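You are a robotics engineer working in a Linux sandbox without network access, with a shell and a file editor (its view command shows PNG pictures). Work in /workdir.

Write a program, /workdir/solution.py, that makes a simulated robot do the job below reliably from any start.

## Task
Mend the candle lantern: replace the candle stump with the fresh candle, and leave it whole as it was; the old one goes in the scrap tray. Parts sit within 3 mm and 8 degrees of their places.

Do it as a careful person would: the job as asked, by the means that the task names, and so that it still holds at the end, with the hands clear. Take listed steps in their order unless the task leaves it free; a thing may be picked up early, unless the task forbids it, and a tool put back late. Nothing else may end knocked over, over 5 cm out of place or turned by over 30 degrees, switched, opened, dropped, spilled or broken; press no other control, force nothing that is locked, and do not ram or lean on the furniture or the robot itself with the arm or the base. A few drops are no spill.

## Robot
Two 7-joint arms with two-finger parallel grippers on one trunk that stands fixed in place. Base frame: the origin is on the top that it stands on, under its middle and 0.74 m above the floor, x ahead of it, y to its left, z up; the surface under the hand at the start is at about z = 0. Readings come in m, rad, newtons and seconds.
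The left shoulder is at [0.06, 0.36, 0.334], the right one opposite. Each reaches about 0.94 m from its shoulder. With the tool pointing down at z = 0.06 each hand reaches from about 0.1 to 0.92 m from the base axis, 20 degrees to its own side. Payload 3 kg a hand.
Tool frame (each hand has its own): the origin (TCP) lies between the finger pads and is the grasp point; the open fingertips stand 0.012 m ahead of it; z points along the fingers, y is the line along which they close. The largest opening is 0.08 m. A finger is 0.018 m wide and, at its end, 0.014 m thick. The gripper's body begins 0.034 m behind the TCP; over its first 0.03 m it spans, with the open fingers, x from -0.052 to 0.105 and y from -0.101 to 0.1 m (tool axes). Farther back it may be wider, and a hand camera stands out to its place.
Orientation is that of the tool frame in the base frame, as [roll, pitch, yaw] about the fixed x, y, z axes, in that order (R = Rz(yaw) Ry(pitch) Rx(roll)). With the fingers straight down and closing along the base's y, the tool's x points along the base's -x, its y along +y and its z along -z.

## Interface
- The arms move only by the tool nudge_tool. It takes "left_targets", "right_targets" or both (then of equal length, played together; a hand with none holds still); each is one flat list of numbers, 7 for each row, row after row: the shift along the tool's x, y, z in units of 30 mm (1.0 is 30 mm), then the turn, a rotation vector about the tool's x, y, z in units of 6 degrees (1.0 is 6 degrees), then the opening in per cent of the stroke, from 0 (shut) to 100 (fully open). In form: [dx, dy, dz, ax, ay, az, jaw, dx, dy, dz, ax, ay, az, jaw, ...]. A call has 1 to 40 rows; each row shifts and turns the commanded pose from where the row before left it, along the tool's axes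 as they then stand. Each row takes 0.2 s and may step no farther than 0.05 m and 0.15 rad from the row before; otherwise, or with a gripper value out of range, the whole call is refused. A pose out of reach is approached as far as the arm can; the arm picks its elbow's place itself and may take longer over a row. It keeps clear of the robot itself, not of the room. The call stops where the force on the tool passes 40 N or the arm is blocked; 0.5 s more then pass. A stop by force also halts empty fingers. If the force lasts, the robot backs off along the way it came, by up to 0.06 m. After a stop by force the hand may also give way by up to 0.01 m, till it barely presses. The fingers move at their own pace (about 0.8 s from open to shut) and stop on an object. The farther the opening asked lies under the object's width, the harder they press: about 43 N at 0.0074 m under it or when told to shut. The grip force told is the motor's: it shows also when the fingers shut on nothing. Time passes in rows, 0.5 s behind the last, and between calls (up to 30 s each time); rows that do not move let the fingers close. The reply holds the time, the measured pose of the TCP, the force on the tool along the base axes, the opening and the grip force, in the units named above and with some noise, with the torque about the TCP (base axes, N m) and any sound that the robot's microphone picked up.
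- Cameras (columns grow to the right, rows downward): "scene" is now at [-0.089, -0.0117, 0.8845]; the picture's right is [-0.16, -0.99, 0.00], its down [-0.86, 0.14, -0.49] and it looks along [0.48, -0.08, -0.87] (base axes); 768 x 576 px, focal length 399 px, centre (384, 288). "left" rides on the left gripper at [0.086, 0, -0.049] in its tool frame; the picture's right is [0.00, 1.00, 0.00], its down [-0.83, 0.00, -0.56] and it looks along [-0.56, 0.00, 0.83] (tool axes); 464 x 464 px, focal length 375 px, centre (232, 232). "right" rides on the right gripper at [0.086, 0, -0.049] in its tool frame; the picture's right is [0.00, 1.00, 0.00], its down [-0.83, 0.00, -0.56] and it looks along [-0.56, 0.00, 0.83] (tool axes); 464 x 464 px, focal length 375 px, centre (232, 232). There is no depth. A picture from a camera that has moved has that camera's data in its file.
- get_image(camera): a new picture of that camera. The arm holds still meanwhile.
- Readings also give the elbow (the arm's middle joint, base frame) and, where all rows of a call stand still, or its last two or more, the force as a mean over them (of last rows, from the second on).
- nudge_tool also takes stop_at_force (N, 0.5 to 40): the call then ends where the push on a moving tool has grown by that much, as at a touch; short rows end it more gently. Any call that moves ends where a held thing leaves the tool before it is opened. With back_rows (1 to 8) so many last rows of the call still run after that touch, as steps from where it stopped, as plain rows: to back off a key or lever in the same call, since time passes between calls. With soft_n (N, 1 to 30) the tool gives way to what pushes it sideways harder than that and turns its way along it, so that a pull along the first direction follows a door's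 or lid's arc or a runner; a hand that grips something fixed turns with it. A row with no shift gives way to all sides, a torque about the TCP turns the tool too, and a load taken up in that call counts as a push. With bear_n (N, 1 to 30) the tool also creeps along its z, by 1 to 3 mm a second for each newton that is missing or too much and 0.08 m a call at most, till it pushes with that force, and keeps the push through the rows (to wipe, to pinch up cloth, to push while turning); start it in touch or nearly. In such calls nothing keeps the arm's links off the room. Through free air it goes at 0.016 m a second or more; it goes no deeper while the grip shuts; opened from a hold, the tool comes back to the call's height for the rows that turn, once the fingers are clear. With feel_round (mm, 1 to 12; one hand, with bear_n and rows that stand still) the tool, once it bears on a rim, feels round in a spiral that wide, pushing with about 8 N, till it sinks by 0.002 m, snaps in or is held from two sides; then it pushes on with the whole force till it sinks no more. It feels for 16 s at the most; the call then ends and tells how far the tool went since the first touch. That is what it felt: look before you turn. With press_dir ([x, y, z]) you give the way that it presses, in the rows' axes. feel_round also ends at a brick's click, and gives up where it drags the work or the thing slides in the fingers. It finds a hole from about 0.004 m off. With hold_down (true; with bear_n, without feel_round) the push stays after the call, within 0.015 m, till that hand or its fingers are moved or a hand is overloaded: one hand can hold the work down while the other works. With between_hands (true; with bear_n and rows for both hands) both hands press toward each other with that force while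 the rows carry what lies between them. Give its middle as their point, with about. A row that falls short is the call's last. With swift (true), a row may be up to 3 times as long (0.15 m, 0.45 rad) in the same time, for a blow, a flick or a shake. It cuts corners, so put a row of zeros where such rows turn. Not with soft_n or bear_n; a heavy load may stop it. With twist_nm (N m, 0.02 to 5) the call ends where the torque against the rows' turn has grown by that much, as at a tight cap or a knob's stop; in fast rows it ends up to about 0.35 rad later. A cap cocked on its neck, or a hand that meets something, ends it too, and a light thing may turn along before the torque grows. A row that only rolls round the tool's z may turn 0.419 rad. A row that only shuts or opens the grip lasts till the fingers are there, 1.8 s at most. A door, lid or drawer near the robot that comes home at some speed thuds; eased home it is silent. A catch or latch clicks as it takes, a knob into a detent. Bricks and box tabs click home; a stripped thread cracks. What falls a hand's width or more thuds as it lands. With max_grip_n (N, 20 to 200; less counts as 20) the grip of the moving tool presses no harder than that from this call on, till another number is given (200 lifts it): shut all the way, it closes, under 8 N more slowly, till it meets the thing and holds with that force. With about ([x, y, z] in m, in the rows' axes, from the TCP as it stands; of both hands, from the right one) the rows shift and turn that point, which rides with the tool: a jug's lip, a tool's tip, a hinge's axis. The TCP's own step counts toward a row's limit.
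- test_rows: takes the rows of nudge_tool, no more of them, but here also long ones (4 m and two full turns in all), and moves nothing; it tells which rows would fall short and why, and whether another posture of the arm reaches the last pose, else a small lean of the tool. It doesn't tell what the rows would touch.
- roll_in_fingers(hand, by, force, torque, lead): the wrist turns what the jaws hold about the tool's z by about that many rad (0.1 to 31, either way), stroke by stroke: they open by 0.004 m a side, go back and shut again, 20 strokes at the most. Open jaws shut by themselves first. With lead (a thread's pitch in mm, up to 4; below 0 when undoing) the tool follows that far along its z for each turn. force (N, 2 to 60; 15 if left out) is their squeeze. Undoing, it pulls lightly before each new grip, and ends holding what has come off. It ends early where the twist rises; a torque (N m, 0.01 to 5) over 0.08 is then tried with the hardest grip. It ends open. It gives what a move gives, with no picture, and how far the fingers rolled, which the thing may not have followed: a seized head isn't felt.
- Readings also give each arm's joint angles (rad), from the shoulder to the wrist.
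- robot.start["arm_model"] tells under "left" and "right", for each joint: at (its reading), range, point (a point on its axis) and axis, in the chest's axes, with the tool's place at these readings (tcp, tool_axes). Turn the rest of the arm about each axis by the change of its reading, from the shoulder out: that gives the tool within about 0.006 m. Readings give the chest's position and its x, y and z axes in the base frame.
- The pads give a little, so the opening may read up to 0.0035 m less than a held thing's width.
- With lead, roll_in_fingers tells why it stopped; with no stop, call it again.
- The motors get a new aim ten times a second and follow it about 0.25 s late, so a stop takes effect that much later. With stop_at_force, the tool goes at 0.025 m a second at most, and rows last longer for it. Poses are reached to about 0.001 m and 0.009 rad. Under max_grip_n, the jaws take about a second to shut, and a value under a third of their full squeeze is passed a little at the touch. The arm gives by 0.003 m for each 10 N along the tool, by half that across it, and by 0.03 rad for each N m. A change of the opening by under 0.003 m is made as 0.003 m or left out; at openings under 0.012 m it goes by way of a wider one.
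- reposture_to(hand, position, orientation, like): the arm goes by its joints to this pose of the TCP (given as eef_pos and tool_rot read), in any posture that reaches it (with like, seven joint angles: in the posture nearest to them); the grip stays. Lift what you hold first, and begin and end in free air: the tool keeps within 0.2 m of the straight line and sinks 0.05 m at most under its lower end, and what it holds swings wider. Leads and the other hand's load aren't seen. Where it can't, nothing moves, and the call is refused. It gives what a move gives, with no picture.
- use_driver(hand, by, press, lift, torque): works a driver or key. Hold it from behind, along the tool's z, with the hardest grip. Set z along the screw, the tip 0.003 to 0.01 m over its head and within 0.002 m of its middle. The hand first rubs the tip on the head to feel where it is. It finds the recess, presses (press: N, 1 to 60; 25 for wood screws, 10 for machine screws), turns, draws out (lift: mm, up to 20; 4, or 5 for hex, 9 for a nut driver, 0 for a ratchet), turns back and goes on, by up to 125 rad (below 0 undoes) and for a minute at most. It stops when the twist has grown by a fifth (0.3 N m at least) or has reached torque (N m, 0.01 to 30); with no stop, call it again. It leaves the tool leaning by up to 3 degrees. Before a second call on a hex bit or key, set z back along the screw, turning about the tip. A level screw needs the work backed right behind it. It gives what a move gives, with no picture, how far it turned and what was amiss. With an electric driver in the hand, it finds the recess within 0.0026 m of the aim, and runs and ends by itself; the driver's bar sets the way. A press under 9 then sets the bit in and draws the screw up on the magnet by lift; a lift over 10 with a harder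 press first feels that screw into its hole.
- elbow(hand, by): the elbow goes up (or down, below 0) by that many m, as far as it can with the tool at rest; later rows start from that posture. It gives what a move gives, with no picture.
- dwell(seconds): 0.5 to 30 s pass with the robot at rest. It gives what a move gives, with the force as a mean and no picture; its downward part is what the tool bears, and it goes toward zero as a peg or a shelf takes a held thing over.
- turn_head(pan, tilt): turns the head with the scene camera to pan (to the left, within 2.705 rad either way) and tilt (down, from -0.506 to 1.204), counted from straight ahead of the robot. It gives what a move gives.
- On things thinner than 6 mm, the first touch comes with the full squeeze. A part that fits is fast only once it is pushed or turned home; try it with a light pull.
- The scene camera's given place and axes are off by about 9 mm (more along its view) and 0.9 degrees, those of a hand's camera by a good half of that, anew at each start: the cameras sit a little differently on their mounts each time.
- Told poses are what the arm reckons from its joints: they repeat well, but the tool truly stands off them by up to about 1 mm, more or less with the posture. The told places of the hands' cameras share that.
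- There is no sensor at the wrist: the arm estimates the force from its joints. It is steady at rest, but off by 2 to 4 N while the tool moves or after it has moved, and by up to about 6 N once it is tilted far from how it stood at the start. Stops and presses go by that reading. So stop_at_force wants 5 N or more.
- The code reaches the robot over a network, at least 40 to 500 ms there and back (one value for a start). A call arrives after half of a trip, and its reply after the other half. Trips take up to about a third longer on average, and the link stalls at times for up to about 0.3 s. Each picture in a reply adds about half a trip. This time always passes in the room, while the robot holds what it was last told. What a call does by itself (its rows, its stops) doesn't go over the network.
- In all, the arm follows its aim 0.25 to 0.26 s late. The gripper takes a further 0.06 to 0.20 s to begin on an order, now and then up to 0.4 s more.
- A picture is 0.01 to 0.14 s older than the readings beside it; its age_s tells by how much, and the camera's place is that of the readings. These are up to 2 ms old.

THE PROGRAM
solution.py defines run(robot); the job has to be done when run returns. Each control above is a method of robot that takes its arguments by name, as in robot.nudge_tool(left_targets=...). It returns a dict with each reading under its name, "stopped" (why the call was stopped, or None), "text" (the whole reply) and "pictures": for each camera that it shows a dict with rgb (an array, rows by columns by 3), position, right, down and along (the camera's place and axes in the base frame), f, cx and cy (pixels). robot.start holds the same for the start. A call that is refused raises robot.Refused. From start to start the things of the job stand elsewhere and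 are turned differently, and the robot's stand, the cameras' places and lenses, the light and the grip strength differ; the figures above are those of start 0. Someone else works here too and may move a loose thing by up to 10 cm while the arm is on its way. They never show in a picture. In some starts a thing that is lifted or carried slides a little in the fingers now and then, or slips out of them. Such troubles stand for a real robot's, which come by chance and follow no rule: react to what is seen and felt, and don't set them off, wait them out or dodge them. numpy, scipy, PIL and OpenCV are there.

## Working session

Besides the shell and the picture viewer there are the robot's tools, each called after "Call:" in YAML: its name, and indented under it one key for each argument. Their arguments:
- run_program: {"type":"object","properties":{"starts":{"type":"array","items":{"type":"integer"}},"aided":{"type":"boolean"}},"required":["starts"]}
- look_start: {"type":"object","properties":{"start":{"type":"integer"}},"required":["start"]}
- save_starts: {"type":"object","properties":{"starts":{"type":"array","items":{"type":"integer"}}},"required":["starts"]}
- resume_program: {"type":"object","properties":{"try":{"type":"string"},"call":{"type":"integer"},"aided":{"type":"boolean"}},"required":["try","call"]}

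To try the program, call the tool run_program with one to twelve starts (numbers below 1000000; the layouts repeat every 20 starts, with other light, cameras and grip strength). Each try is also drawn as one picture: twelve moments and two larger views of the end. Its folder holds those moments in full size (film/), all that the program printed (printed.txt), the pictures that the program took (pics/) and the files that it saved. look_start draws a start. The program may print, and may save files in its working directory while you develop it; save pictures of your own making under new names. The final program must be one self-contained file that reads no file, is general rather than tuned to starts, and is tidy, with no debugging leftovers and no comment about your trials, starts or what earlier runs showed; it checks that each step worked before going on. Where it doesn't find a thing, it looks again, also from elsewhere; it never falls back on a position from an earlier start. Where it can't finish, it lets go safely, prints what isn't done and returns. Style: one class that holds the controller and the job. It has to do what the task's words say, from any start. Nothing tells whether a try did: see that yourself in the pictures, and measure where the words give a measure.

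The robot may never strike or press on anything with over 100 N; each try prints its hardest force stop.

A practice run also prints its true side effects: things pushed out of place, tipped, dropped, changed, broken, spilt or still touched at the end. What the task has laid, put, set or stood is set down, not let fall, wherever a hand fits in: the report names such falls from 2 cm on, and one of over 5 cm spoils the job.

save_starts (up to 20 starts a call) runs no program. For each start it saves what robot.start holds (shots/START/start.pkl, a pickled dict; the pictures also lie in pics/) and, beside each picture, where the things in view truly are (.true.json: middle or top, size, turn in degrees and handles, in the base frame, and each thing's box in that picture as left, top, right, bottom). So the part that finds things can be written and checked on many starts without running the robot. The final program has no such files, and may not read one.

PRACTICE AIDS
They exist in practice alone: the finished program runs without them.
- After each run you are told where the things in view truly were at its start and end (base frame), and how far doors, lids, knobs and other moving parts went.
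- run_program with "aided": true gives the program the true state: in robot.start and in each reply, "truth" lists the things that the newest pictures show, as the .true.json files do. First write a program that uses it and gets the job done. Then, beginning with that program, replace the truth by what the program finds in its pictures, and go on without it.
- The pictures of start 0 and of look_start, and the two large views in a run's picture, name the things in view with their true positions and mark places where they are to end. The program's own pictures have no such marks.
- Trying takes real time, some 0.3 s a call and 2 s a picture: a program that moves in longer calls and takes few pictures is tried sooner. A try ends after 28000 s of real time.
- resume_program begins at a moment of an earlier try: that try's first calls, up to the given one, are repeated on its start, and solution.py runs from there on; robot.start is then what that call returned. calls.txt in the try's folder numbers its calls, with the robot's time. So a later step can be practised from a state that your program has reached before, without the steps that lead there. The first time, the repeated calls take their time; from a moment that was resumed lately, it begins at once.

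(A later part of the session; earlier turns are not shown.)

```bash
cd /workdir; cat src/b_vision.py
```

```text
class LanternMender:
    def __init__(self, robot):
        self.robot = robot
        self.reading = robot.start
        self.pieces = {name: [(material, self.rings(corner, rings)) for material, corner, rings in shape]
                       for name, shape in SHAPES.items()}
        self.clouds = {name: self.cloud(name) for name in SHAPES}
        self.mount = {camera: np.eye(4) for camera in ("scene", "left", "right")}
        self.calibrated = set()
        self.hand = "left"
        self.aim = {hand: self.pose(hand) for hand in SIDE}
        self.jaw = 100.0
        self.at = {}  # poses of the things
        self.on = {"cap": "foot", "chimney": "foot", "stump": "foot", "candle": "table"}
        self.held = None
        self.grasp = np.eye(4)  # pose of the held thing in the hand
        self.spin = None  # the foot's yaw when it was first seen
        self.bare = None

    # ---------------------------------------------------------------- shapes

    @staticmethod
    def rings(corner, sizes):
        """Points round each ring of a piece: rectangles with rounded corners, or circles."""
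        angles = np.arange(96) * np.pi / 48
        square = np.c_[np.cos(angles), np.sin(angles)]
        square /= np.abs(square).max(1, keepdims=True)
        rings = []
        for size in sizes:
            *half, offset, z = size if len(size) == 4 else (size[0], size[0], 0, size[1])
            radius = min(corner, *half)
            core = np.clip(square * half, radius - np.array(half), np.array(half) - radius)
            out = square * half - core
            ring = core + radius * out / np.linalg.norm(out, axis=1, keepdims=True)
            rings.append(np.c_[ring + [0, offset], np.full(len(ring), z)])
        return np.array(rings) / 1000

    def cloud(self, name):
        """Points all over a thing, about 15 mm apart."""
        points = np.vstack([np.linspace(low, high, int((high - low)[0, 2] / 0.015) + 2).reshape(-1, 3)
                            for _, rings in self.pieces[name] for low, high in zip(rings, rings[1:])])
        points = points[np.argsort(-points[:, 2])]
        return points[np.unique(np.round(points[:, :2] / 0.012), axis=0, return_index=True)[1]]

    def stack(self, name):
        """A thing, what it sits on, and all else that sits there."""
        base = self.on[name] if self.on.get(name) in ("foot", "tray") else name
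        return [base] + [part for part, under in self.on.items() if under == base]

    def believe(self, name, pose):
        """Take a new pose for a thing; what sits on it goes along."""
        for part, under in self.on.items():
            if under == name and part in self.at:
                self.at[part] = pose @ np.linalg.inv(self.at[name]) @ self.at[part]
        self.at[name] = pose

    # ---------------------------------------------------------------- pictures

    def look(self, camera=None):
        camera = camera or self.hand
        return self.develop(camera, self.call("get_image", camera=camera)["pictures"][camera])

    def develop(self, camera, picture):
        pose = np.eye(4)
        pose[:3] = np.stack([picture[key] for key in ("right", "down", "along", "position")], 1)
        light = np.log(cv2.GaussianBlur(picture["rgb"].astype(np.float32), (0, 0), 0.7) + 8)
        fingers = [self.pose() @ upright(0, side * (self.gap() / 2 + 0.016), 0)
                   for side in (-1, 1) if camera != "scene"]
        return {"camera": camera, "pose": pose, "f": picture["f"], "tones": light @ TONES.T,
                "centre": np.array([picture["cx"], picture["cy"]]) - 0.5, "fingers": fingers}

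    def project(self, view, points, mount=None):
        eye = view["pose"] @ (self.mount[view["camera"]] if mount is None else mount)
        seen = (points - eye[:3, 3]) @ eye[:3, :3]
        return view["centre"] + view["f"] * seen[..., :2] / np.maximum(seen[..., 2:], 0.02)

    @staticmethod
    def sample(image, pixels):
        pixels = pixels.astype(np.float32)
        return cv2.remap(image, pixels[..., 0], pixels[..., 1], cv2.INTER_LINEAR, borderValue=(np.nan,) * 3)

    def unhidden(self, view, name):
        """The picture's tones, blanked where the fingers or other opaque things are, unless behind this thing."""
        eye = view["pose"][:3, 3]
        things = [(other, pose) for other, pose in self.at.items()
                  if other == name or other not in self.stack(name) + ["chimney"]]
        things.sort(key=lambda thing: -np.linalg.norm(thing[1][:3, 3] - eye))
        hidden = np.zeros(view["tones"].shape[:2], np.uint8)
        for other, pose in things + [("finger", pose) for pose in view["fingers"]]:
            for _, rings in self.pieces[other] * (other != "chimney"):
                hull = cv2.convexHull(self.project(view, apply(pose, rings.reshape(-1, 3))).astype(np.int32))
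                cv2.fillConvexPoly(hidden, hull, int(other != name))
                cv2.polylines(hidden, [hull], True, int(other != name), 25 if other == name else 5)
        tones = view["tones"].copy()
        tones[hidden > 0] = np.nan
        return tones

    def outline(self, view, name, pose, spacing):
        """Points of a thing's outlines in its own frame, their outward normals and their contrasts."""
        hulls = []
        for material, rings in self.pieces[name]:
            vertices = rings.reshape(-1, 3)
            pixels = self.project(view, apply(pose, vertices))
            order = cv2.convexHull(pixels.astype(np.float32), returnPoints=False)[:, 0]
            order = np.r_[order, order[0]]
            sides = np.diff(pixels[order], axis=0)
            lengths = np.hypot(*sides.T) + 1e-9
            normals = sides[:, ::-1] * [1, -1] / lengths[:, None]
            hulls.append((material, vertices[order], np.r_[0, np.cumsum(lengths)], normals,
                          (pixels[order[1:]] * normals).sum(1)))
        found = []
        for index, (material, corners, run, normals, _) in enumerate(hulls):
            if material is None:
                continue
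            marks = np.linspace(0, run[-1], min(int(run[-1] / spacing) + 4, 500), endpoint=False)
            points = np.stack([np.interp(marks, run, axis) for axis in corners.T], 1)
            pixels = self.project(view, apply(pose, points))
            keep = np.ones(len(marks), bool)
            for other, (other_material, _, _, other_normals, limits) in enumerate(hulls):
                if other > index or (other < index and other_material == material):
                    keep &= (pixels @ other_normals.T - limits).max(1) > 0
            found.append(np.c_[points, normals[np.searchsorted(run, marks, "right") - 1],
                               np.tile(CONTRAST[material], (len(marks), 1))][keep])
        return np.split(np.vstack(found), [3, 5], axis=1)

    def edges(self, view, tones, name, pose, reach):
        """Pair outline points with edges up to `reach` pixels off; also count the points in sight."""
        points, normals, contrast = self.outline(view, name, pose, 3)
        pixels = self.project(view, apply(pose, points))
        offsets = np.arange(-reach - 2, reach + 2.1, 0.5)
        across = self.sample(tones, pixels[:, None] + offsets[:, None] * normals[:, None])
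        cue = (across * contrast[:, None]).sum(2)
        slope = cue[:, 2:-6] - cue[:, 6:-2]
        offsets = offsets[4:-4]
        in_sight = np.isfinite(slope[:, len(offsets) // 2])
        slope = np.nan_to_num(slope).clip(0)
        peak = (np.minimum(slope, 0.6 + 0.1 * slope) * np.exp(-0.5 * (offsets / reach) ** 2)).argmax(1)
        near = slope ** 2 * (np.abs(offsets - offsets[peak, None]) <= 1.5) + 1e-12
        offset = near @ offsets / near.sum(1)
        good = in_sight & (slope[np.arange(len(peak)), peak] > 0.2)
        found = (pixels + offset[:, None] * normals)[good]
        return (view, points[good], normals[good], found), offset[good], in_sight.sum()

    def misfit(self, match, pose, mount=None):
        view, points, normals, found = match
        return ((self.project(view, apply(pose, points), mount) - found) * normals).sum(1)

    def fit(self, view, tones, name, pose, freedom):
        """Draw a pose to the edges along the given motions; also give the share of the outline that fits."""
        for reach in (8, 5, 3, 3):
            match, _, _ = self.edges(view, tones, name, pose, reach)
            step = least_squares(lambda x: np.r_[self.misfit(match, pose @ motion(x @ freedom)), x],
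                                 np.zeros(len(freedom)), loss="soft_l1", f_scale=0.5, max_nfev=12).x
            pose = pose @ motion(step @ freedom)
        _, offsets, in_sight = self.edges(view, tones, name, pose, 3)
        return pose, np.sum(np.abs(offsets) < 1.5) / (in_sight + 10)

    def search(self, view, name, anchors, shifts, freedom):
        """The best fit among the anchor poses, each shifted in all the given ways."""
        tones = self.unhidden(view, name)
        leads = []
        for anchor in anchors:
            points, normals, contrast = self.outline(view, name, anchor, 5)
            pick = slice(None, None, len(points) // 100 + 1)
            pixels = self.project(view, apply(anchor, points[pick]) + shifts[:, None])
            width = np.clip(np.median(np.linalg.norm(pixels[1] - pixels[0], axis=1)), 2, 8) * normals[pick]
            step = self.sample(tones, pixels - width) - self.sample(tones, pixels + width)
            step = (step * contrast[pick]).sum(2).clip(-0.3, 0.7)
            score = np.nansum(step, 1) / (np.isfinite(step).sum(1) + 0.3 * step.shape[1])
            leads.append((score.max(), upright(*shifts[score.argmax()]) @ anchor))
        leads.sort(key=lambda lead: -lead[0])
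        return max((self.fit(view, tones, name, pose, freedom) for _, pose in leads[:4]), key=lambda fit: fit[1])

    @staticmethod
    def standing(name):
        """The motions that are open to a thing that stands upright."""
        return np.diag([0.01, 0.01, 0, 0, 0, 0.2])[[0, 1] if name in ("foot", "chimney", "cap") else [0, 1, 5]]

    def scan(self, view, name, around, radius):
        """Search a square round a pose for a thing that stands upright at that height."""
        turns = {"stump": np.arange(-45, 45, 11.25), "candle": np.arange(-45, 45, 11.25),
                 "tray": np.arange(-90, 90, 12), "leaflet": np.arange(-42, 43, 7)}.get(name, [0])
        tile = np.arange(-8, 9) * np.clip(np.linalg.norm((view["pose"] - around)[:3, 3]) * 0.008, 0.002, 0.005)
        count = int(np.ceil(radius / np.ptp(tile) - 0.5))
        tiles = np.arange(-count, count + 1) * np.ptp(tile)
        anchors = [upright(x, y, 0) @ around @ upright(0, 0, 0, yaw)
                   for x, y, yaw in grid(tiles, tiles, np.radians(turns))]
        return self.search(view, name, anchors, grid(tile, tile, [0]), self.standing(name))

    def seat_yaw(self, view):
        """The foot's yaw, from the straight edges of its ribs or of the pan that sits between them."""
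        foot = self.at["foot"]
        filled = any(self.on[name] == "foot" for name in SQUARE)
        lines = grid([0.027, 0.029] if filled else [0.0305, 0.033],
                     np.linspace(-1, 1, 25) * (0.024 if filled else 0.013), [0.033 if filled else 0.020])
        yaws = np.radians(np.arange(0, 360, 0.5))
        points = np.array([apply(foot @ upright(0, 0, 0, yaw), lines) for yaw in yaws])
        pixels = self.project(view, points).reshape(len(yaws), 2, -1, 2)
        along = pixels[:, :, -1:] - pixels[:, :, :1]
        normals = along[..., ::-1] * [1, -1] / np.linalg.norm(along, axis=-1, keepdims=True)
        light = np.ascontiguousarray(self.unhidden(view, "foot")[..., 2])
        sides = [self.sample(light, (pixels + sign * normals).reshape(len(yaws), -1, 2)) for sign in (-1, 1)]
        step = np.nan_to_num(np.sqrt(np.abs(sides[0] - sides[1])))
        score = step.mean(1).reshape(4, -1).mean(0) + 1e-9
        off_peak = wrap(yaws[:len(score)] - yaws[score.argmax()], np.pi / 2)
        weight = (score - 0.5 * (score.max() + np.median(score))).clip(1e-12) * (np.abs(off_peak) < 0.1)
        turn = wrap(yaws[score.argmax()] + off_peak @ weight / weight.sum(), np.pi / 2)
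        return turn, score.max() / np.median(score)

    def spot(self, view, name, radius=0.13):
        """Measure a thing where it is believed to be, else search round there. Tells whether it was seen."""
        pose, share = self.fit(view, self.unhidden(view, name), name, self.at[name], self.standing(name))
        if share < 0.45:
            pose, share = self.scan(view, name, self.at[name], radius)
        if share < 0.35:
            return False
        self.believe(name, pose)
        if name == "foot" and "chimney" not in (self.held, *self.stack("foot")):
            turn, clearness = self.seat_yaw(view)
            if clearness > 1.25:
                self.believe(name, pose @ upright(0, 0, 0, turn))
                self.spin = self.spin if self.spin is not None else yaw_of(self.at[name])
        return True

    def spot_held(self, view):
        """Measure how the held thing lies in the fingers: it may have slid or swung between the pads."""
        name, hand = self.held, self.pose()
        to_thing = self.grasp[:3, :3].T
        swing = np.r_[np.cross(to_thing[:, 1], to_thing @ self.grasp[:3, 3]), to_thing[:, 1]]
        freedom = np.array([np.r_[to_thing[:, 0], 0, 0, 0] * 0.001, np.r_[to_thing[:, 2], 0, 0, 0] * 0.001,
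                            swing * 0.01])
        pose, share = self.fit(view, self.unhidden(view, name), name, self.at[name], freedom)
        if share < 0.5:
            anchors = [hand @ motion([0, 0, 0, 0, pitch, 0]) @ self.grasp for pitch in np.linspace(-0.3, 0.3, 21)]
            steps = np.arange(-10, 11) * 0.0012
            pose, share = self.search(view, name, anchors, grid(steps, [0], steps) @ hand[:3, :3].T, freedom)
        if share > 0.35:
            self.grasp, self.at[name] = np.linalg.inv(hand) @ pose, pose
```

```bash
cd /workdir; cat src/c_motion.py
```

```text
    # ---------------------------------------------------------------- the arms

    def call(self, control, **arguments):
        try:
            reply = getattr(self.robot, control)(**arguments)
        except self.robot.Refused as refusal:
            raise RuntimeError(f"{control} was refused: {refusal}") from refusal
        if "left_eef_pos" in reply:
            self.reading = reply
        if self.held:
            self.at[self.held] = self.pose() @ self.grasp
        return reply

    def pose(self, hand=None):
        hand = hand or self.hand
        turn = Rotation.from_euler("xyz", self.reading[hand + "_tool_rot"]).as_rotvec()
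        return motion([*self.reading[hand + "_eef_pos"], *turn]) @ DOWN

    def gap(self):
        return self.reading[self.hand + "_finger_gap"]

    def set_jaw(self, opening):
        self.jaw = 100 * min(opening / 0.08, 1.0)
        self.call("nudge_tool", **{self.hand + "_targets": [0.0] * 6 + [self.jaw]})

    def follow(self, goals, step=0.03, **guard):
        """Go through the poses in straight lines, raising a load gently. Tells whether the move was stopped."""
        at, rows = self.aim[self.hand], []
        for goal in goals:
            start, whole = at, between(at, goal)
            hoist = (goal - start)[2, 3] * bool(self.held)
            count = int(max(np.linalg.norm(whole[:3]) / step, np.linalg.norm(whole[3:]) / 0.12, hoist / 0.009)) + 1
            for ahead in start @ motion(np.outer(np.arange(1, count + 1) / count, whole)):
                row = between(at @ DOWN, ahead @ DOWN)
                rows.append([*row[:3] / 0.03, *row[3:] / np.radians(6), self.jaw])
                at = ahead
        for first in range(0, len(rows), 40):
            targets = {self.hand + "_targets": np.ravel(rows[first:first + 40]).tolist()}
            stopped = self.call("nudge_tool", **targets, **guard)["stopped"]
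            if stopped:
                break
        miss = between(at, self.pose())
        lost_track = stopped or np.linalg.norm(miss[:3]) > 0.004
        self.aim[self.hand] = self.pose() if lost_track else at @ motion(miss / 2)
        if self.held and self.gap() < GRIP_WIDTH[self.held] - 0.008:
            self.lose()
        return bool(stopped)

    def move(self, *goals, within=0.004, **options):
        """Go through the poses and settle on the last one, or raise."""
        for _ in range(4):
            if self.follow(goals, **options):
                raise RuntimeError(f"the {self.hand} hand was stopped on its way")
            goals = goals[-1:]
            miss = np.linalg.norm(between(goals[0], self.pose()) * [1, 1, 1, 0.1, 0.1, 0.1])
            if miss < within:
                return
        if miss > max(within, 0.005):
            self.blocked.append((self.hand, goals[0]))
            raise RuntimeError(f"the {self.hand} hand fell {miss:.3f} m short")

    def lift_to(self, z, **options):
        goal = self.aim[self.hand].copy()
        goal[2, 3] = z
        self.move(goal, **options)

    @staticmethod
    def polar(hand, x, y, yaw):
        """Distance and bearing from the shoulder, and the last joint's angle for that yaw."""
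        dx, dy = x - SHOULDER[hand][0], y - SHOULDER[hand][1]
        bearing = np.arctan2(dy, dx)
        return np.hypot(dx, dy), bearing, wrap(SIDE[hand] * (yaw - bearing) - np.mean(TWIST)) + np.mean(TWIST)

    def slack(self, hand, xy):
        """How far these places lie inside the hand's reach, and away from the other arm and the mast."""
        own, other, mast = (np.linalg.norm(xy - side * SHOULDER[hand], axis=-1) for side in ((1, 1), (1, -1), 0))
        return np.min([own - REACH[0], REACH[1] - own, other - 0.18, mast - 0.12], 0)

    def reachers(self, xy):
        slack = {hand: self.slack(hand, xy) for hand in SIDE}
        return [hand for hand in SIDE if slack[hand] >= min(0, max(slack.values()))]

    def obstacles(self):
        robot = [("mast", upright(0, 0, 0, np.pi / 2))] + [("arm base", upright(*xy, 0)) for xy in SHOULDER.values()]
        return [(name, apply(pose, self.clouds[name])) for name, pose in [*self.at.items(), *robot]]

    def overhang(self, hand, stances, leave_out=()):
        """For rows of x, y, yaw: how far each obstacle point lies beside each part of the hand and its load,
        and at which height of the TCP it is level with that part's underside."""
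        clouds = [cloud for name, cloud in self.obstacles() if name not in (self.held, *leave_out)]
        points = np.vstack([np.empty((0, 3)), *clouds])
        x, y, yaw = np.asarray(stances).T[..., None]
        dx, dy = points[:, 0] - x, points[:, 1] - y
        ahead, aside = dx * np.cos(yaw) + dy * np.sin(yaw), np.abs(dy * np.cos(yaw) - dx * np.sin(yaw))
        parts = [(np.hypot(np.maximum(back - ahead, ahead - front).clip(0), (aside - half).clip(0)), underside)
                 for back, front, half, underside in HAND_BOXES]
        bearing = self.polar(hand, x, y, yaw)[1]
        parts.append((np.hypot(dx + 0.088 * np.cos(bearing), dy + 0.088 * np.sin(bearing)) - 0.07, 0.14))
        if self.held:
            load = apply(self.grasp, self.clouds[self.held])
            parts.append((np.hypot(dx, dy) - np.hypot(*load[:, :2].T).max(), self.grasp[2, 3]))
        return (np.hstack([beside.clip(0) for beside, _ in parts]),
                np.hstack([points[:, 2] - underside for _, underside in parts]))

    def headroom(self, stances):
        """For rows of x, y, yaw: the lowest height of the TCP at which the hand and its load clear everything."""
        beside, level = self.overhang(self.hand, stances, ("mast", "arm base"))
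        floor = -self.grasp[2, 3] if self.held else 0.013
        return np.where(beside < 0.02, level, floor).max(1, initial=floor) + 0.03

    def ease(self, hand, xy, z, yaws, leave_out=()):
        """Rate yaws of the hand at a place, by the room that it has there and by the wrist's twist."""
        beside, level = self.overhang(hand, [(*xy, yaw) for yaw in yaws], leave_out)
        room = np.hypot(beside, (z - level).clip(0)).min(1)
        twist = self.polar(hand, *xy, np.asarray(yaws))[2]
        return np.where((twist > TWIST[0]) & (twist < TWIST[1]),
                        np.minimum(room, 0.03 + 0.2 * room.clip(0, 0.08)) - 0.002 * np.abs(twist - np.mean(TWIST)), -1)

    def travel(self, goal, within=0.004):
        """Go round the shoulder to a pose, or to as low over it as is safe. A load is carried low."""
        self.make_way(OTHER[self.hand], goal[:2, 3])
        here = self.aim[self.hand]
        ends = [self.polar(self.hand, *pose[:2, 3], yaw_of(pose)) for pose in (here, goal)]
        chord = (goal - here)[:2, 3]
        share = np.linspace(0, 1, int(max(np.hypot(*chord) / 0.025, abs(ends[1][2] - ends[0][2]) / 0.11)) + 2)
        distance, bearing, twist = (np.array(ends[0]) + np.outer(share, np.subtract(ends[1], ends[0]))).T
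        arc = SHOULDER[self.hand] + distance[:, None] * np.c_[np.cos(bearing), np.sin(bearing)]
        routes = []
        for bulge in (0, 0.15, -0.15, 0.3, -0.3, 0.5, -0.5):
            route = np.c_[arc + bulge * np.outer(np.sin(np.pi * share), chord[::-1] * [1, -1]),
                          bearing + SIDE[self.hand] * twist]
            if not bulge or self.slack(self.hand, route[:, :2]).min() >= min(0, self.slack(self.hand, arc).min()):
                heights = self.headroom(route)
                routes.append((heights.mean() + 0.05 * abs(bulge), heights, route))
        _, heights, route = min(routes, key=lambda option: option[0])
        heights = maximum_filter1d(heights, 3)
        if self.held:
            heights[-1] = max(heights[-1], goal[2, 3])
            heights = np.minimum(np.maximum.accumulate(heights), np.maximum.accumulate(heights[::-1])[::-1])
        else:
            heights = np.maximum(max(heights.max(), goal[2, 3]), np.linspace(here[2, 3], goal[2, 3], len(share)))
        if heights[0] > here[2, 3] + 0.01:
            self.lift_to(heights[0], within=within)
        lean = upright(0, 0, 0, -yaw_of(goal))[:3, :3] @ goal[:3, :3]
        poses = np.array([upright(x, y, z, yaw) for (x, y, yaw), z in zip(route, heights)])
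        poses[:, :3, :3] = poses[:, :3, :3] @ lean
        self.move(*poses, within=within)
        lowest = max(goal[2, 3], self.headroom(route[-1:])[0])
        if lowest < heights[-1] - 0.002:
            self.lift_to(lowest, within=within)

    def rise_clear(self):
        """Go straight up till the hand, and what it holds, is clear."""
        pose = self.pose()
        z = min(self.headroom([(*pose[:2, 3], yaw_of(pose))])[0], CRUISE)
        if z > pose[2, 3]:
            self.lift_to(z, step=0.015, within=0.01)

    def reposture(self, hand, facing, bend):
        """Keep an empty hand where it is, but turn its shoulder to face that way. A refusal does no harm."""
        pose = self.pose(hand)
        _, bearing, twist = self.polar(hand, *pose[:2, 3], yaw_of(pose))
        like = [-SIDE[hand] * facing, 0, SIDE[hand] * (facing - bearing), bend, 0, 3.2 - bend, twist]
        try:
            self.call("reposture_to", hand=hand, position=pose[:3, 3].tolist(), like=np.array(like).tolist(),
                      orientation=Rotation.from_matrix((pose @ DOWN)[:3, :3]).as_euler("xyz").tolist())
        except RuntimeError:
            return
        self.aim[hand] = self.pose(hand)

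    def unwind(self):
        """Bring a drifted elbow back into the arm's plane, if the hand is empty and high up."""
        joints, pose = self.reading[self.hand + "_joint angles"], self.pose()
        if abs(joints[2]) > 0.7 and not self.held and pose[2, 3] > CRUISE - 0.01:
            self.reposture(self.hand, self.polar(self.hand, *pose[:2, 3], 0)[1], joints[3])

    def make_way(self, idle, xy):
        """Turn the idle arm's shoulder so that its narrow side faces a place nearby."""
        distance, bearing, _ = self.polar(idle, *xy, 0)
        joints = self.reading[idle + "_joint angles"]
        if distance < 0.32 and abs(wrap(bearing + SIDE[idle] * joints[0], np.pi)) > 0.35:
            self.reposture(idle, bearing, joints[3])

    def stow(self, hand):
        """Raise an empty hand up and out to its side."""
        rest = upright(0.23, SIDE[hand] * 0.73, 0.74, SIDE[hand] * 1.1)
        if np.linalg.norm((self.pose(hand) - rest)[:3, 3]) > 0.05:
            working, self.hand = self.hand, hand
            self.travel(upright(0, 0, -0.25) @ rest)
            self.move(rest, within=0.02)
            self.hand = working

    def use(self, hand):
        """Make this the working hand, with the other one stowed."""
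        self.stow(OTHER[hand])
        self.hand = hand
        self.unwind()
```

```bash
cd /workdir; cat src/d_job.py; cat src/e_run.py; cat src/dev.py
```

```text
    # ---------------------------------------------------------------- finding things

    def overview(self, pan=0.0):
        """A picture of the table from the head, with both arms out of the way."""
        for hand in SIDE:
            self.stow(hand)
            self.make_way(hand, SHOULDER[hand] + (0.2, -0.15 * SIDE[hand]))
        self.call("turn_head", pan=pan, tilt=1.1)
        return self.look("scene")

    def survey(self):
        """Find everything roughly, and the bare parts of the table."""
        areas = {"leaflet": (upright(0.58, 0, 0, -np.pi / 2), 0.3), "foot": (upright(0.35, 0, 0), 0.5),
                 "tray": (upright(0.35, 0, 0, np.pi / 2), 0.55), "candle": (upright(0.35, 0, 0), 0.55)}
        for pan in (0.0, -0.4, 0.4):
            view = self.overview(pan)
            for name in [name for name in areas if name not in self.at]:
                pose, share = self.scan(view, name, *areas[name])
                if share > 0.35:
                    self.at[name] = pose
                    self.at.update({part: pose @ upright(0, 0, SEAT_HEIGHT[part]) for part in self.stack(name)[1:]})
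            self.bare = self.bare if self.bare is not None else self.bare_places(view)
            if all(name in self.at for name in areas):
                return
        missing = [name for name in ("foot", "tray", "candle") if name not in self.at]
        if missing:
            raise RuntimeError("can't find the " + " or the ".join(missing))

    def bare_places(self, view):
        """Places that have nothing but the table's colour for 6 cm around."""
        points = grid(np.arange(0.04, 0.72, 0.01), np.arange(-0.6, 0.605, 0.01), [0]).reshape(68, -1, 3)
        colour = self.sample(view["tones"], self.project(view, points))[..., :2]
        table = np.nanmedian(colour[8:40, 20:-20].reshape(-1, 2), 0)
        bare = (np.abs(colour - table) < 0.07).all(2).astype(np.uint8)
        bare = cv2.erode(bare, cv2.getStructuringElement(cv2.MORPH_ELLIPSE, (13, 13)), borderValue=0)
        return points[::2, ::2, :2][bare[::2, ::2] > 0]

    def viewpoint(self, name, z, back=0.0, aside=0.0):
        """The easiest pose of the hand from which it sees a thing."""
        xy = self.at[name][:2, 3]
        poses = [upright(*xy, z, yaw) @ upright(-back, aside, 0) for yaw in np.radians(np.arange(0, 360, 15))]
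        return max(poses, key=lambda pose: self.ease(self.hand, pose[:2, 3], z, [yaw_of(pose)])[0]
                   + min(0, self.slack(self.hand, pose[:2, 3]))
                   - 0.002 * abs(wrap(yaw_of(pose) - yaw_of(self.pose()))))

    def anchor(self, name):
        """The thing by which a part is measured: the foot gives the place of the glass and stump in it."""
        return "foot" if self.on.get(name) == "foot" and name in ("chimney", "stump") else name

    def look_round(self, name):
        """Look for a thing from above, and from other sides if it isn't seen. Tells whether it was."""
        z = max(CRUISE, self.at[name][2, 3] + 0.15)
        for back, aside in ((0.04, 0), (0.14, 0), (0.04, 0.13), (0.04, -0.13)):
            self.travel(self.viewpoint(name, z, back, aside), within=0.02)
            self.unwind()
            view = self.look()
            if self.on.get(name) == "foot" and not self.spot(view, "foot"):
                continue
            if self.anchor(name) != name or self.spot(view, name):
                return True
        return False

    def find(self, name):
        """Find a thing with a hand that reaches it, or else with the head."""
        hands = self.reachers(self.at[name][:2, 3])
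        self.use(self.hand if self.hand in hands else hands[0])
        if self.hand not in self.calibrated:
            self.calibrate(name)
        if not self.look_round(name):
            self.spot(self.overview(), self.anchor(name), 0.4)
            raise RuntimeError(f"the {name} isn't where it was")

    def calibrate(self, name):
        """Work out how the working hand's camera sits on its mount, from several views of a thing."""
        names = [name]
        if self.on[name] == "foot":
            names = ["foot", "cap"] if self.on["cap"] == "foot" else ["foot"]
        loose = np.diag([0.01, 0.01, 0.01, 0, 0, 0.2])[[0, 1, 2, 5] if names[0] in SQUARE else [0, 1, 2]]
        before = {part: pose.copy() for part, pose in self.at.items()}
        sightings = []

        def sight():
            view = self.look()
            for part in names:
                pose, _ = self.scan(view, part, self.at[part], 0.03 if sightings else 0.13)
                tones = self.unhidden(view, part)
                if not sightings:
                    self.believe(part, pose)
                pose, share = self.fit(view, tones, part, pose, loose)
                if share < 0.3:
                    self.spot(self.overview(), names[0], 0.4)
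                    raise RuntimeError(f"the {part} isn't where it was")
                sightings.append((part, view, tones, pose))

        self.travel(self.viewpoint(names[0], CRUISE + 0.04, back=0.07), within=0.02)
        self.unwind()
        sight()
        xy = self.at[names[0]][:2, 3]
        z = max(self.top(part) for part in self.stack(name)) + 0.065
        yaws = self.polar(self.hand, *xy, 0)[1] + SIDE[self.hand] * np.linspace(TWIST[0] + 0.2, TWIST[1] - 0.2, 15)
        ease = self.ease(self.hand, xy, z, yaws)
        yaws = yaws[ease >= min(0.02, np.median(ease))]
        middle = yaws[len(yaws) // 2]
        for yaw, back, aside in ((yaws[0], 0.01, 0), (yaws[-1], 0.01, 0),
                                 (middle, 0.01, 0.04), (middle, 0.01, -0.04), (middle, 0.07, 0)):
            pose = upright(*xy, z, yaw) @ upright(-back, aside, 0)
            if self.slack(self.hand, pose[:2, 3]) > min(0, self.slack(self.hand, xy)) - 0.02:
                self.travel(pose, within=0.02)
                sight()
        self.adjust_mount(names, sightings)
        if len(self.calibrated) == 1:
            offset = upright(*(self.at[names[0]] - before[names[0]])[:3, 3].clip(-0.035, 0.035))
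            for other in set(self.at) - set(self.stack(name)):
                self.at[other] = offset @ self.at[other]
            self.bare = self.bare + offset[:2, 3]

    def adjust_mount(self, names, sightings):
        """Find the camera's offset, and the things' poses, that agree with all sightings."""
        spread = np.repeat([0.006, 0.009], 3)
        freedom = self.standing(names[0])

        def unpack(x):
            steps = x[6:].reshape(len(names), -1) @ freedom
            return motion(x[:6] * spread), {name: self.at[name] @ motion(step) for name, step in zip(names, steps)}

        def misfits(x):
            mount, poses = unpack(x)
            return np.concatenate([self.misfit(match, poses[name], mount) for name, match in matches] + [3 * x[:6]])

        matches = [(name, self.edges(view, tones, name, pose, 3)[0]) for name, view, tones, pose in sightings]
        x = least_squares(misfits, np.zeros(6 + len(names) * len(freedom))).x
        x = least_squares(misfits, x, loss="soft_l1", f_scale=0.5).x
        mount, poses = unpack(x)
        self.worst = max(np.median(np.abs(self.misfit(match, poses[name], mount))) for name, match in matches)
        if self.worst > 1.5:
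            raise RuntimeError(f"the views of the {names[0]} don't agree")
        self.mount[self.hand] = mount
        self.calibrated.add(self.hand)
        for name in names:
            self.believe(name, poses[name])

    def top(self, name):
        return apply(self.at[name], self.clouds[name])[:, 2].max()

    # ---------------------------------------------------------------- choosing places

    def tray_spot(self, hand):
        """The pose in the tray nearest its middle that the hand reaches well."""
        spots = [self.at["tray"] @ upright(x, 0, TRAY_FLOOR) for x in np.linspace(-0.035, 0.035, 15)]
        return max(spots, key=lambda pose: min(self.slack(hand, pose[:2, 3]), 0.04)
                   - 0.1 * np.linalg.norm((pose - self.at["tray"])[:2, 3]))

    def free_spot(self, name, hands):
        """A bare place that these hands reach, near the thing but clear of the work still to come."""
        places = self.bare
        foot = self.at["foot"][:2, 3]
        score = -0.3 * np.linalg.norm(places - self.at[name][:2, 3], axis=1)
        for hand in hands:
            score += 10 * np.minimum(self.slack(hand, places) - 0.04, 0)
        for other, cloud in self.obstacles():
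            if other != name and self.on.get(other) != "foot":
                apart = np.linalg.norm(places[:, None] - cloud[:, :2], axis=2).min(1)
                wanted = 0.19 if "chimney" in (name, other) and other in ("foot", "candle", "chimney") else 0.12
                wanted += 0.04 * (other == "arm base")
                score += 10 * np.minimum(apart - wanted + 0.04, 0) + 2 * np.minimum(apart - wanted, 0)
        if name not in SQUARE:
            for end in (self.at["candle"], self.tray_spot("left")):
                way = np.linspace(foot, end[:2, 3], 12)
                apart = np.linalg.norm(places[:, None] - way, axis=2).min(1)
                score += np.minimum(apart - (0.2 if name == "chimney" else 0.1), 0)
        return upright(*places[score.argmax()], 0, yaw_of(self.at[name]))

    def seat(self, name):
        """Where a part belongs in the lantern."""
        seat = self.at["foot"] @ upright(0, 0, SEAT_HEIGHT[name], 0 if name in SQUARE else -(self.spin or 0))
        if name == "cap":
            seat[:2, 3] = apply(self.at["chimney"], np.array([0, 0, 0.175]))[:2]
        return seat

    def destination(self, name, goal, hand):
        """What this hand can bring a part to, and its pose there: the goal, or a place to hand it over."""
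        if goal == "table":
            return goal, self.free_spot(name, [hand])
        pose = self.tray_spot(hand) if goal == "tray" else self.seat(name)
        if hand in self.reachers(pose[:2, 3]):
            return goal, pose
        return "table", self.free_spot(name, SIDE)

    def spins(self, name, onto, pose, hand, turn):
        """Rate the spins that a part may be given at a pose, for a hand that is turned by `turn` against it."""
        count = 4 if name in SQUARE and onto == "foot" else 24
        spins = np.arange(count) * 2 * np.pi / count
        leave_out = [name] + (self.stack("foot") if onto == "foot" else [])
        ease = self.ease(hand, pose[:2, 3], pose[2, 3] + GRIP_HEIGHT[name], yaw_of(pose) + spins + turn, leave_out)
        if name not in SQUARE:
            ease[0] += 0.01
        return spins[ease.argmax()], ease.max()

    def grips(self, name, hand, leave_out=()):
        """Turns of the hand against a part, each rated. A loose square part squares up as the fingers close."""
        pose = self.at[name]
        turns = np.radians(np.arange(0, 360, 15))
        askew = np.abs(wrap(turns, np.pi / 2)) * (name in SQUARE)
        allowed = askew < (0.01 if self.on[name] == "foot" else 0.6)
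        ease = self.ease(hand, pose[:2, 3], pose[2, 3] + GRIP_HEIGHT[name], yaw_of(pose) + turns,
                         [*self.stack(name), *leave_out])
        return turns[allowed], (ease * (1 - askew))[allowed]

    def plan(self, name, goal):
        """The hand, and its turn against the part, that suit both taking the part and setting it down."""
        options = []
        for hand in self.reachers(self.at[name][:2, 3]):
            onto, target = self.destination(name, goal, hand)
            for turn, ease in zip(*self.grips(name, hand)):
                squared = turn - wrap(turn, np.pi / 2) * (name in SQUARE)
                setting = self.spins(name, onto, target, hand, squared)[1]
                merit = min(ease, setting) + 0.3 * (ease + setting) + 0.1 * (onto == goal) + 0.04 * (hand == self.hand)
                options.append((ease > 0.002, merit, hand, turn))
        has_room, _, hand, turn = max(options)
        if has_room:
            return hand, turn
        in_the_way = [part for part in ("chimney", "cap") if part != name and self.on[part] == "table"
                      and np.linalg.norm((self.at[part] - self.at[name])[:2, 3]) < 0.2]
        if in_the_way and goal != "table":
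            self.transfer(in_the_way[0], "table")
        raise RuntimeError(f"there was no room for a hand at the {name}")

    # ---------------------------------------------------------------- handling

    def recheck(self, view, name):
        """Measure a thing again, and raise if it has gone or moved far."""
        before = self.at[name]
        if not self.spot(view, name):
            raise RuntimeError(f"lost sight of the {name}")
        shift = np.linalg.norm((self.at[name] - before)[:2, 3])
        if shift > 0.012:
            raise RuntimeError(f"the {name} has moved by {shift:.3f} m")

    def pick(self, name, turn):
        def grip(above=0.0):
            return self.at[name] @ upright(0, 0, GRIP_HEIGHT[name] + above, turn)

        hover = self.top(name) + 0.05 - grip()[2, 3]
        self.travel(grip(hover))
        self.move(grip(hover))
        self.recheck(self.look(), self.anchor(name))
        self.move(grip(hover - 0.025), within=0.001)
        self.move(grip(), within=0.0015, stop_at_force=10)
        self.recheck(self.look(), self.anchor(name))
        self.move(grip(), within=0.0008)
        self.set_jaw(0)
        if abs(self.gap() - GRIP_WIDTH[name]) > 0.006:
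            raise RuntimeError(f"the fingers closed to {self.gap():.4f} m, not on the {name}")
        self.grasp = np.linalg.inv(self.pose()) @ self.at[name]
        self.grasp[1, 3] = 0
        if name in SQUARE:
            self.grasp = self.grasp @ upright(0, 0, 0, -wrap(yaw_of(self.grasp), np.pi / 2))
        self.held, self.on[name] = name, "hand"
        self.lift_to(self.pose()[2, 3] + 0.02, step=0.008)
        self.rise_clear()
        self.spot_held(self.look())

    def lose(self):
        """The held thing has left the fingers."""
        name, self.held = self.held, None
        pose = self.at[name]
        self.on[name] = "table"
        self.at[name] = upright(*pose[:2, 3], 0, yaw_of(pose))
        if np.linalg.norm((pose - self.at["foot"])[:2, 3]) < 0.02:
            self.on[name] = "foot"
            self.at[name][:3, 3] = self.seat(name)[:3, 3]
        raise RuntimeError(f"the {name} slipped out of the fingers")

    def touch_down(self, goal):
        """Lower the held thing till it bears. Gives how far above the goal that was, or None without a touch."""
        for _ in range(2):
            if not self.follow([upright(0, 0, -0.007) @ goal], step=0.0015, stop_at_force=6):
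                return None
            above = self.pose()[2, 3] - goal[2, 3]
            if above < 0.0022:
                break
        return above

    def place(self, goal):
        name = self.held
        onto, target = self.destination(name, goal, self.hand)
        spin, ease = self.spins(name, onto, target, self.hand, -yaw_of(self.grasp))
        if ease <= 0:
            onto, target = self.destination(name, "table", self.hand)
            spin, _ = self.spins(name, onto, target, self.hand, -yaw_of(self.grasp))

        def hand_pose(above=0.0, aside=(0, 0)):
            pose = target if onto == "table" else self.destination(name, onto, self.hand)[1]
            return upright(*aside, above) @ pose @ upright(0, 0, 0, spin) @ np.linalg.inv(self.grasp)

        def recheck(targets=("foot",)):
            view = self.look()
            self.spot_held(view)
            if onto in targets:
                self.recheck(view, onto)

        self.travel(hand_pose(0.2 if onto == "tray" else 0.06 if name == "candle" else 0.03))
        recheck(("foot", "tray"))
        for aside in ((0, 0), (0, 0), (0.002, 0), (-0.002, 0), (0, 0.002), (0, -0.002)):
            self.move(upright(0, 0, self.pose()[2, 3] - hand_pose()[2, 3]) @ hand_pose(), within=0.002)
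            if onto == "tray":
                self.move(hand_pose(0.06))
            self.move(hand_pose(0.016), step=0.005, within=0.001, stop_at_force=8)
            recheck()
            self.move(hand_pose(0.014, aside), within=0.0006)
            above = self.touch_down(hand_pose(0, aside))
            if above is not None and above < (0.0022 if onto == "foot" else 0.008):
                self.release(onto)
                return
            self.lift_to(hand_pose(0.02)[2, 3])
        raise RuntimeError(f"the {name} doesn't settle on the {onto}")

    def release(self, onto):
        name, self.held = self.held, None
        self.on[name] = onto
        z = SEAT_HEIGHT[name] if onto == "foot" else TRAY_FLOOR if onto == "tray" else 0
        self.at[name] = upright(*self.at[name][:2, 3], z, yaw_of(self.at[name]))
        self.set_jaw(GRIP_WIDTH[name] + 0.016)
        self.lift_to(self.top(name) + 0.02, step=0.015)
        self.jaw = 100.0
        self.lift_to(self.top(name) + 0.07)

    def is_set(self, name, goal):
        """Look whether a part that was just let go stands where it should."""
        if self.on[name] != goal:
            return False
        view = self.look()
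        if goal == "foot":
            self.recheck(view, "foot")
        self.recheck(view, name)
        if goal == "foot":
            miss = between(self.seat(name), self.at[name])
            return np.hypot(*miss[:2]) < 0.003 and (name not in SQUARE or abs(wrap(miss[5], np.pi / 2)) < 0.1)
        return True

    def back_off(self):
        """Go straight up to where the hand, and what it holds, is clear."""
        if not self.held:
            self.set_jaw(0.08)
        self.rise_clear()

    def transfer(self, name, goal):
        """Bring a part to the table, the tray or the foot."""
        for attempt in range(8):
            try:
                if attempt:
                    self.back_off()
                if not self.held:
                    self.find(name)
                    hand, turn = self.plan(name, goal)
                    if hand != self.hand:
                        self.use(hand)
                        self.find(name)
                        _, turn = self.plan(name, goal)
                    self.pick(name, turn)
                elif goal != "table" and not self.look_round(goal):
                    self.place("table")
                    self.spot(self.overview(), goal, 0.4)
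                    continue
                self.place(goal)
                if self.is_set(name, goal):
                    return
            except RuntimeError as trouble:
                print(f"{name} to {goal}: {trouble}")
        raise RuntimeError(f"couldn't bring the {name} to the {goal}")

    # ---------------------------------------------------------------- the job

    def mend(self):
        steps = [("cap", "table"), ("chimney", "table"), ("stump", "tray"),
                 ("candle", "foot"), ("chimney", "foot"), ("cap", "foot")]
        try:
            self.survey()
            self.hand = max(SIDE, key=lambda hand: sum(
                weight * np.clip(self.slack(hand, pose[:2, 3]), 0, 0.04) for weight, pose in
                ((3, self.at["foot"]), (1, self.at["candle"]), (1, self.tray_spot(hand)))))
            while steps:
                self.transfer(*steps[0])
                steps.pop(0)
            print("The lantern is whole again with the fresh candle; the stump is in the scrap tray.")
        except RuntimeError as trouble:
            print(f"Stopped: {trouble}. Not done: " + ", ".join(f"{name} to {goal}" for name, goal in steps))
        self.withdraw()

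    def withdraw(self):
        """Set down whatever is still held, and take the hand clear."""
        try:
            self.back_off()
            if self.held:
                self.place("table")
            self.lift_to(max(self.pose()[2, 3], CRUISE + 0.08))
        except RuntimeError as trouble:
            print(f"While withdrawing: {trouble}")


def run(robot):
    LanternMender(robot).mend()
import pickle, time, traceback
np.set_printoptions(precision=1, suppress=True, linewidth=200)
NM = {'foot': 'lantern foot', 'candle': 'fresh candle', 'tray': 'scrap tray', 'leaflet': 'leaflet', 'cap': 'smoke cap', 'chimney': 'glass chimney', 'stump': 'candle stump'}
HH = {'foot': .0125, 'candle': .032, 'leaflet': .133, 'cap': .026, 'chimney': .0875, 'stump': .029, 'tray': .004}
TRUTH = True
LINES = []
def print(*a): LINES.append(' '.join(str(x) for x in a))
class Dev(LanternMender):
    def __init__(s, robot):
        s.log = []; s.last = {}; s.truth = {}; s.n = 0; s.t0 = time.time()
        super().__init__(robot)
    def call(s, control, **a):
        r = super().call(control, **a); s.n += 1
        if r.get('stopped') and 'as much as was asked' not in r['stopped']: print(f'   [{s.n}] t={s.reading["time"]} STOP', r['stopped'][:90], 'z', s.pose()[2, 3].round(4), 'gap', s.gap())
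        for k in r:
            if control != 'get_image' and ('leant' in k or 'reach' in k or 'heard' in k or 'sound' in k or 'micro' in k): print(f'   [{s.n}] NOTE', k, r[k])
        for t in r.get('truth') or []:
            for k, n in NM.items():
                if t['name'] == n and 'centre' in t:
                    c = np.array(t['centre']); held = k == s.held
                    if held: c = apply(np.linalg.inv(s.pose()), c); t = dict(t, tilt=round(abs(t['tilt'] - np.degrees(np.arccos(min(1, s.pose()[2, 2]))))))
                    now = (held, c, t['yaw'] - np.degrees(yaw_of(s.pose())) * held, t['tilt'])
                    old = s.last.get(k)
                    if old and old[0] == held and (np.linalg.norm(old[1] - c) > 0.0022 or abs(wrap(now[2] - old[2], 360)) > 2.5 or abs(old[3] - now[3]) > 2):
                        print(f'   [{s.n}] !!! TRUE', 'SLIDE' if held else 'MOVE', k, old[1] * 1000, '->', c * 1000, 'yaw', round(wrap(now[2] - old[2], 360)), 'tilt', old[3], now[3], 'hand', s.pose()[:3, 3] * 1000, 'gap', s.gap())
                    s.last[k] = now
        if control == 'get_image':
            s.truth = {k: t for t in r.get('truth') or [] for k, n in NM.items() if t['name'] == n}
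            cam = a['camera']; p = {k: v for k, v in r['pictures'][cam].items() if k != 'rgb'}
            import sys
            f = sys._getframe(); st = []
            while f: st.append(f.f_code.co_name); f = f.f_back
            s.log.append(dict(n=s.n, cam=cam, pic=p, truth=s.truth, at=dict(s.at), on=dict(s.on), held=s.held, grasp=s.grasp.copy(), mount=dict(s.mount), hand=s.hand,
                              reading={k: v for k, v in s.reading.items() if k not in ('pictures', 'truth', 'arm_model')}, where=[w for w in st[2:7] if w not in ('transfer', 'mend', 'run')][:2]))
        return r
    def err(s, name):
        t = s.truth.get(name)
        if not t: return ''
        c = apply(s.at[name], np.array([0, 0, HH[name]]))
        tilt = np.degrees(np.arccos(min(1, s.at[name][2, 2])))
        return f"err {(c - t.get('centre', t.get('top'))) * 1000} yaw {np.degrees(wrap(yaw_of(s.at[name]) - np.radians(t['yaw']), np.pi / 2)):.1f} tilt {tilt:.1f}/{t.get('tilt')}"
    def fit(s, *a):
        r = super().fit(*a); s.shares = getattr(s, 'shares', []) + [round(float(r[1]), 2)]; return r
    def spot(s, view, name, *a):
        s.shares = []; ok = super().spot(view, name, *a)
        print(f'   [{s.n}] {s.log[-1]["where"]} spot {name} {ok} {s.shares}', s.err(name), f'z={s.pose()[2,3]:.3f}'); return ok
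    def spot_held(s, view):
        s.shares = []; g = s.grasp; r = super().spot_held(view)
        print(f'   [{s.n}] held {s.held} {s.shares} d={(s.grasp - g)[:3, 3] * 1000}', s.err(s.held), 'gap', s.gap()); return r
    def adjust_mount(s, names, sg):
        try: super().adjust_mount(names, sg)
        finally: print('   mount', s.hand, between(np.eye(4), s.mount[s.hand]) * 1000, 'worst', getattr(s, 'worst', None), [s.err(n) for n in names])
    def survey(s):
        super().survey(); print('   survey', {n: (s.at[n][:2, 3] * 1000, s.err(n)) for n in ('foot', 'candle', 'tray', 'leaflet') if n in s.at}, len(s.bare))
    def transfer(s, name, goal):
        print(f'== {name} -> {goal} call {s.n} t={s.reading["time"]} real {time.time() - s.t0:.0f}'); super().transfer(name, goal)
    def pick(s, name, turn):
        super().pick(name, turn); print(f'   [{s.n}] picked', 'SLID' * bool(abs(s.grasp[2, 3] + GRIP_HEIGHT[name]) > 0.003), name, s.hand, 'gap', s.gap(), s.grasp[:3, 3] * 1000, 'q', np.array(s.reading[s.hand + '_joint angles']))
    def touch_down(s, goal):
        r = super().touch_down(goal); print(f'   [{s.n}] touch', None if r is None else round(r * 1000, 1), 'at', goal[:3, 3] * 1000, 'xy off', (s.pose() - goal)[:2, 3] * 1000); return r
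class Truthful(Dev):
    def true_pose(s, name):
        t = s.truth.get(name)
        if not t: return None
        c = t.get('top', t.get('centre'))
        if (t.get('tilt') or 0) > 25:
            print('TOPPLED', name, t); s.look(); s.look('scene'); raise KeyboardInterrupt
        return upright(c[0], c[1], s.at[name][2, 3], np.radians(t['yaw']))
    def spot(s, view, name, *a):
        p = s.true_pose(name)
        if p is None: print('   not in truth', name); return False
        if name == 'foot': s.spin = s.spin if s.spin is not None else yaw_of(s.at[name])
        if name in ('cap', 'chimney'): p = upright(*p[:3, 3], yaw_of(s.at[name]))
        s.believe(name, p); return True
    def spot_held(s, view):
        t = s.truth.get(s.held)
        if not t: return
        c = apply(np.linalg.inv(s.pose()), np.array(t['centre']))
        g = upright(c[0], 0, c[2] - HH[s.held], yaw_of(s.grasp))
        if t['tilt'] > 2 and abs(c[2]) > 0.015: g = motion([0, 0, 0, 0, np.sign(c[0] * c[2]) * np.radians(t['tilt']), 0]) @ upright(0, 0, -np.hypot(c[0], c[2]) - HH[s.held], yaw_of(s.grasp)) if abs(s.pose()[2, 2]) > 0.9995 else s.grasp
        s.grasp = g; s.at[s.held] = s.pose() @ g
    def scan(s, view, name, around, radius):
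        p = s.true_pose(name) if view['camera'] != 'scene' else None
        return (p, 1) if p is not None else super().scan(view, name, around, radius)
    def fit(s, view, tones, name, pose, fr):
        return (pose, 1) if view['camera'] != 'scene' else super().fit(view, tones, name, pose, fr)
    def adjust_mount(s, names, sg): s.calibrated.add(s.hand)
def run(robot):
    d = (Truthful if TRUTH else Dev)(robot)
    try: d.mend()
    except BaseException: print(traceback.format_exc())
    finally:
        print('END calls', d.n, 'pics', len(d.log), 't', d.reading['time'], 'real', round(time.time() - d.t0))
        open('dev.txt', 'w').write('\n'.join(LINES) + '\n')
        pickle.dump(d.log, open('log.pkl', 'wb'))
```

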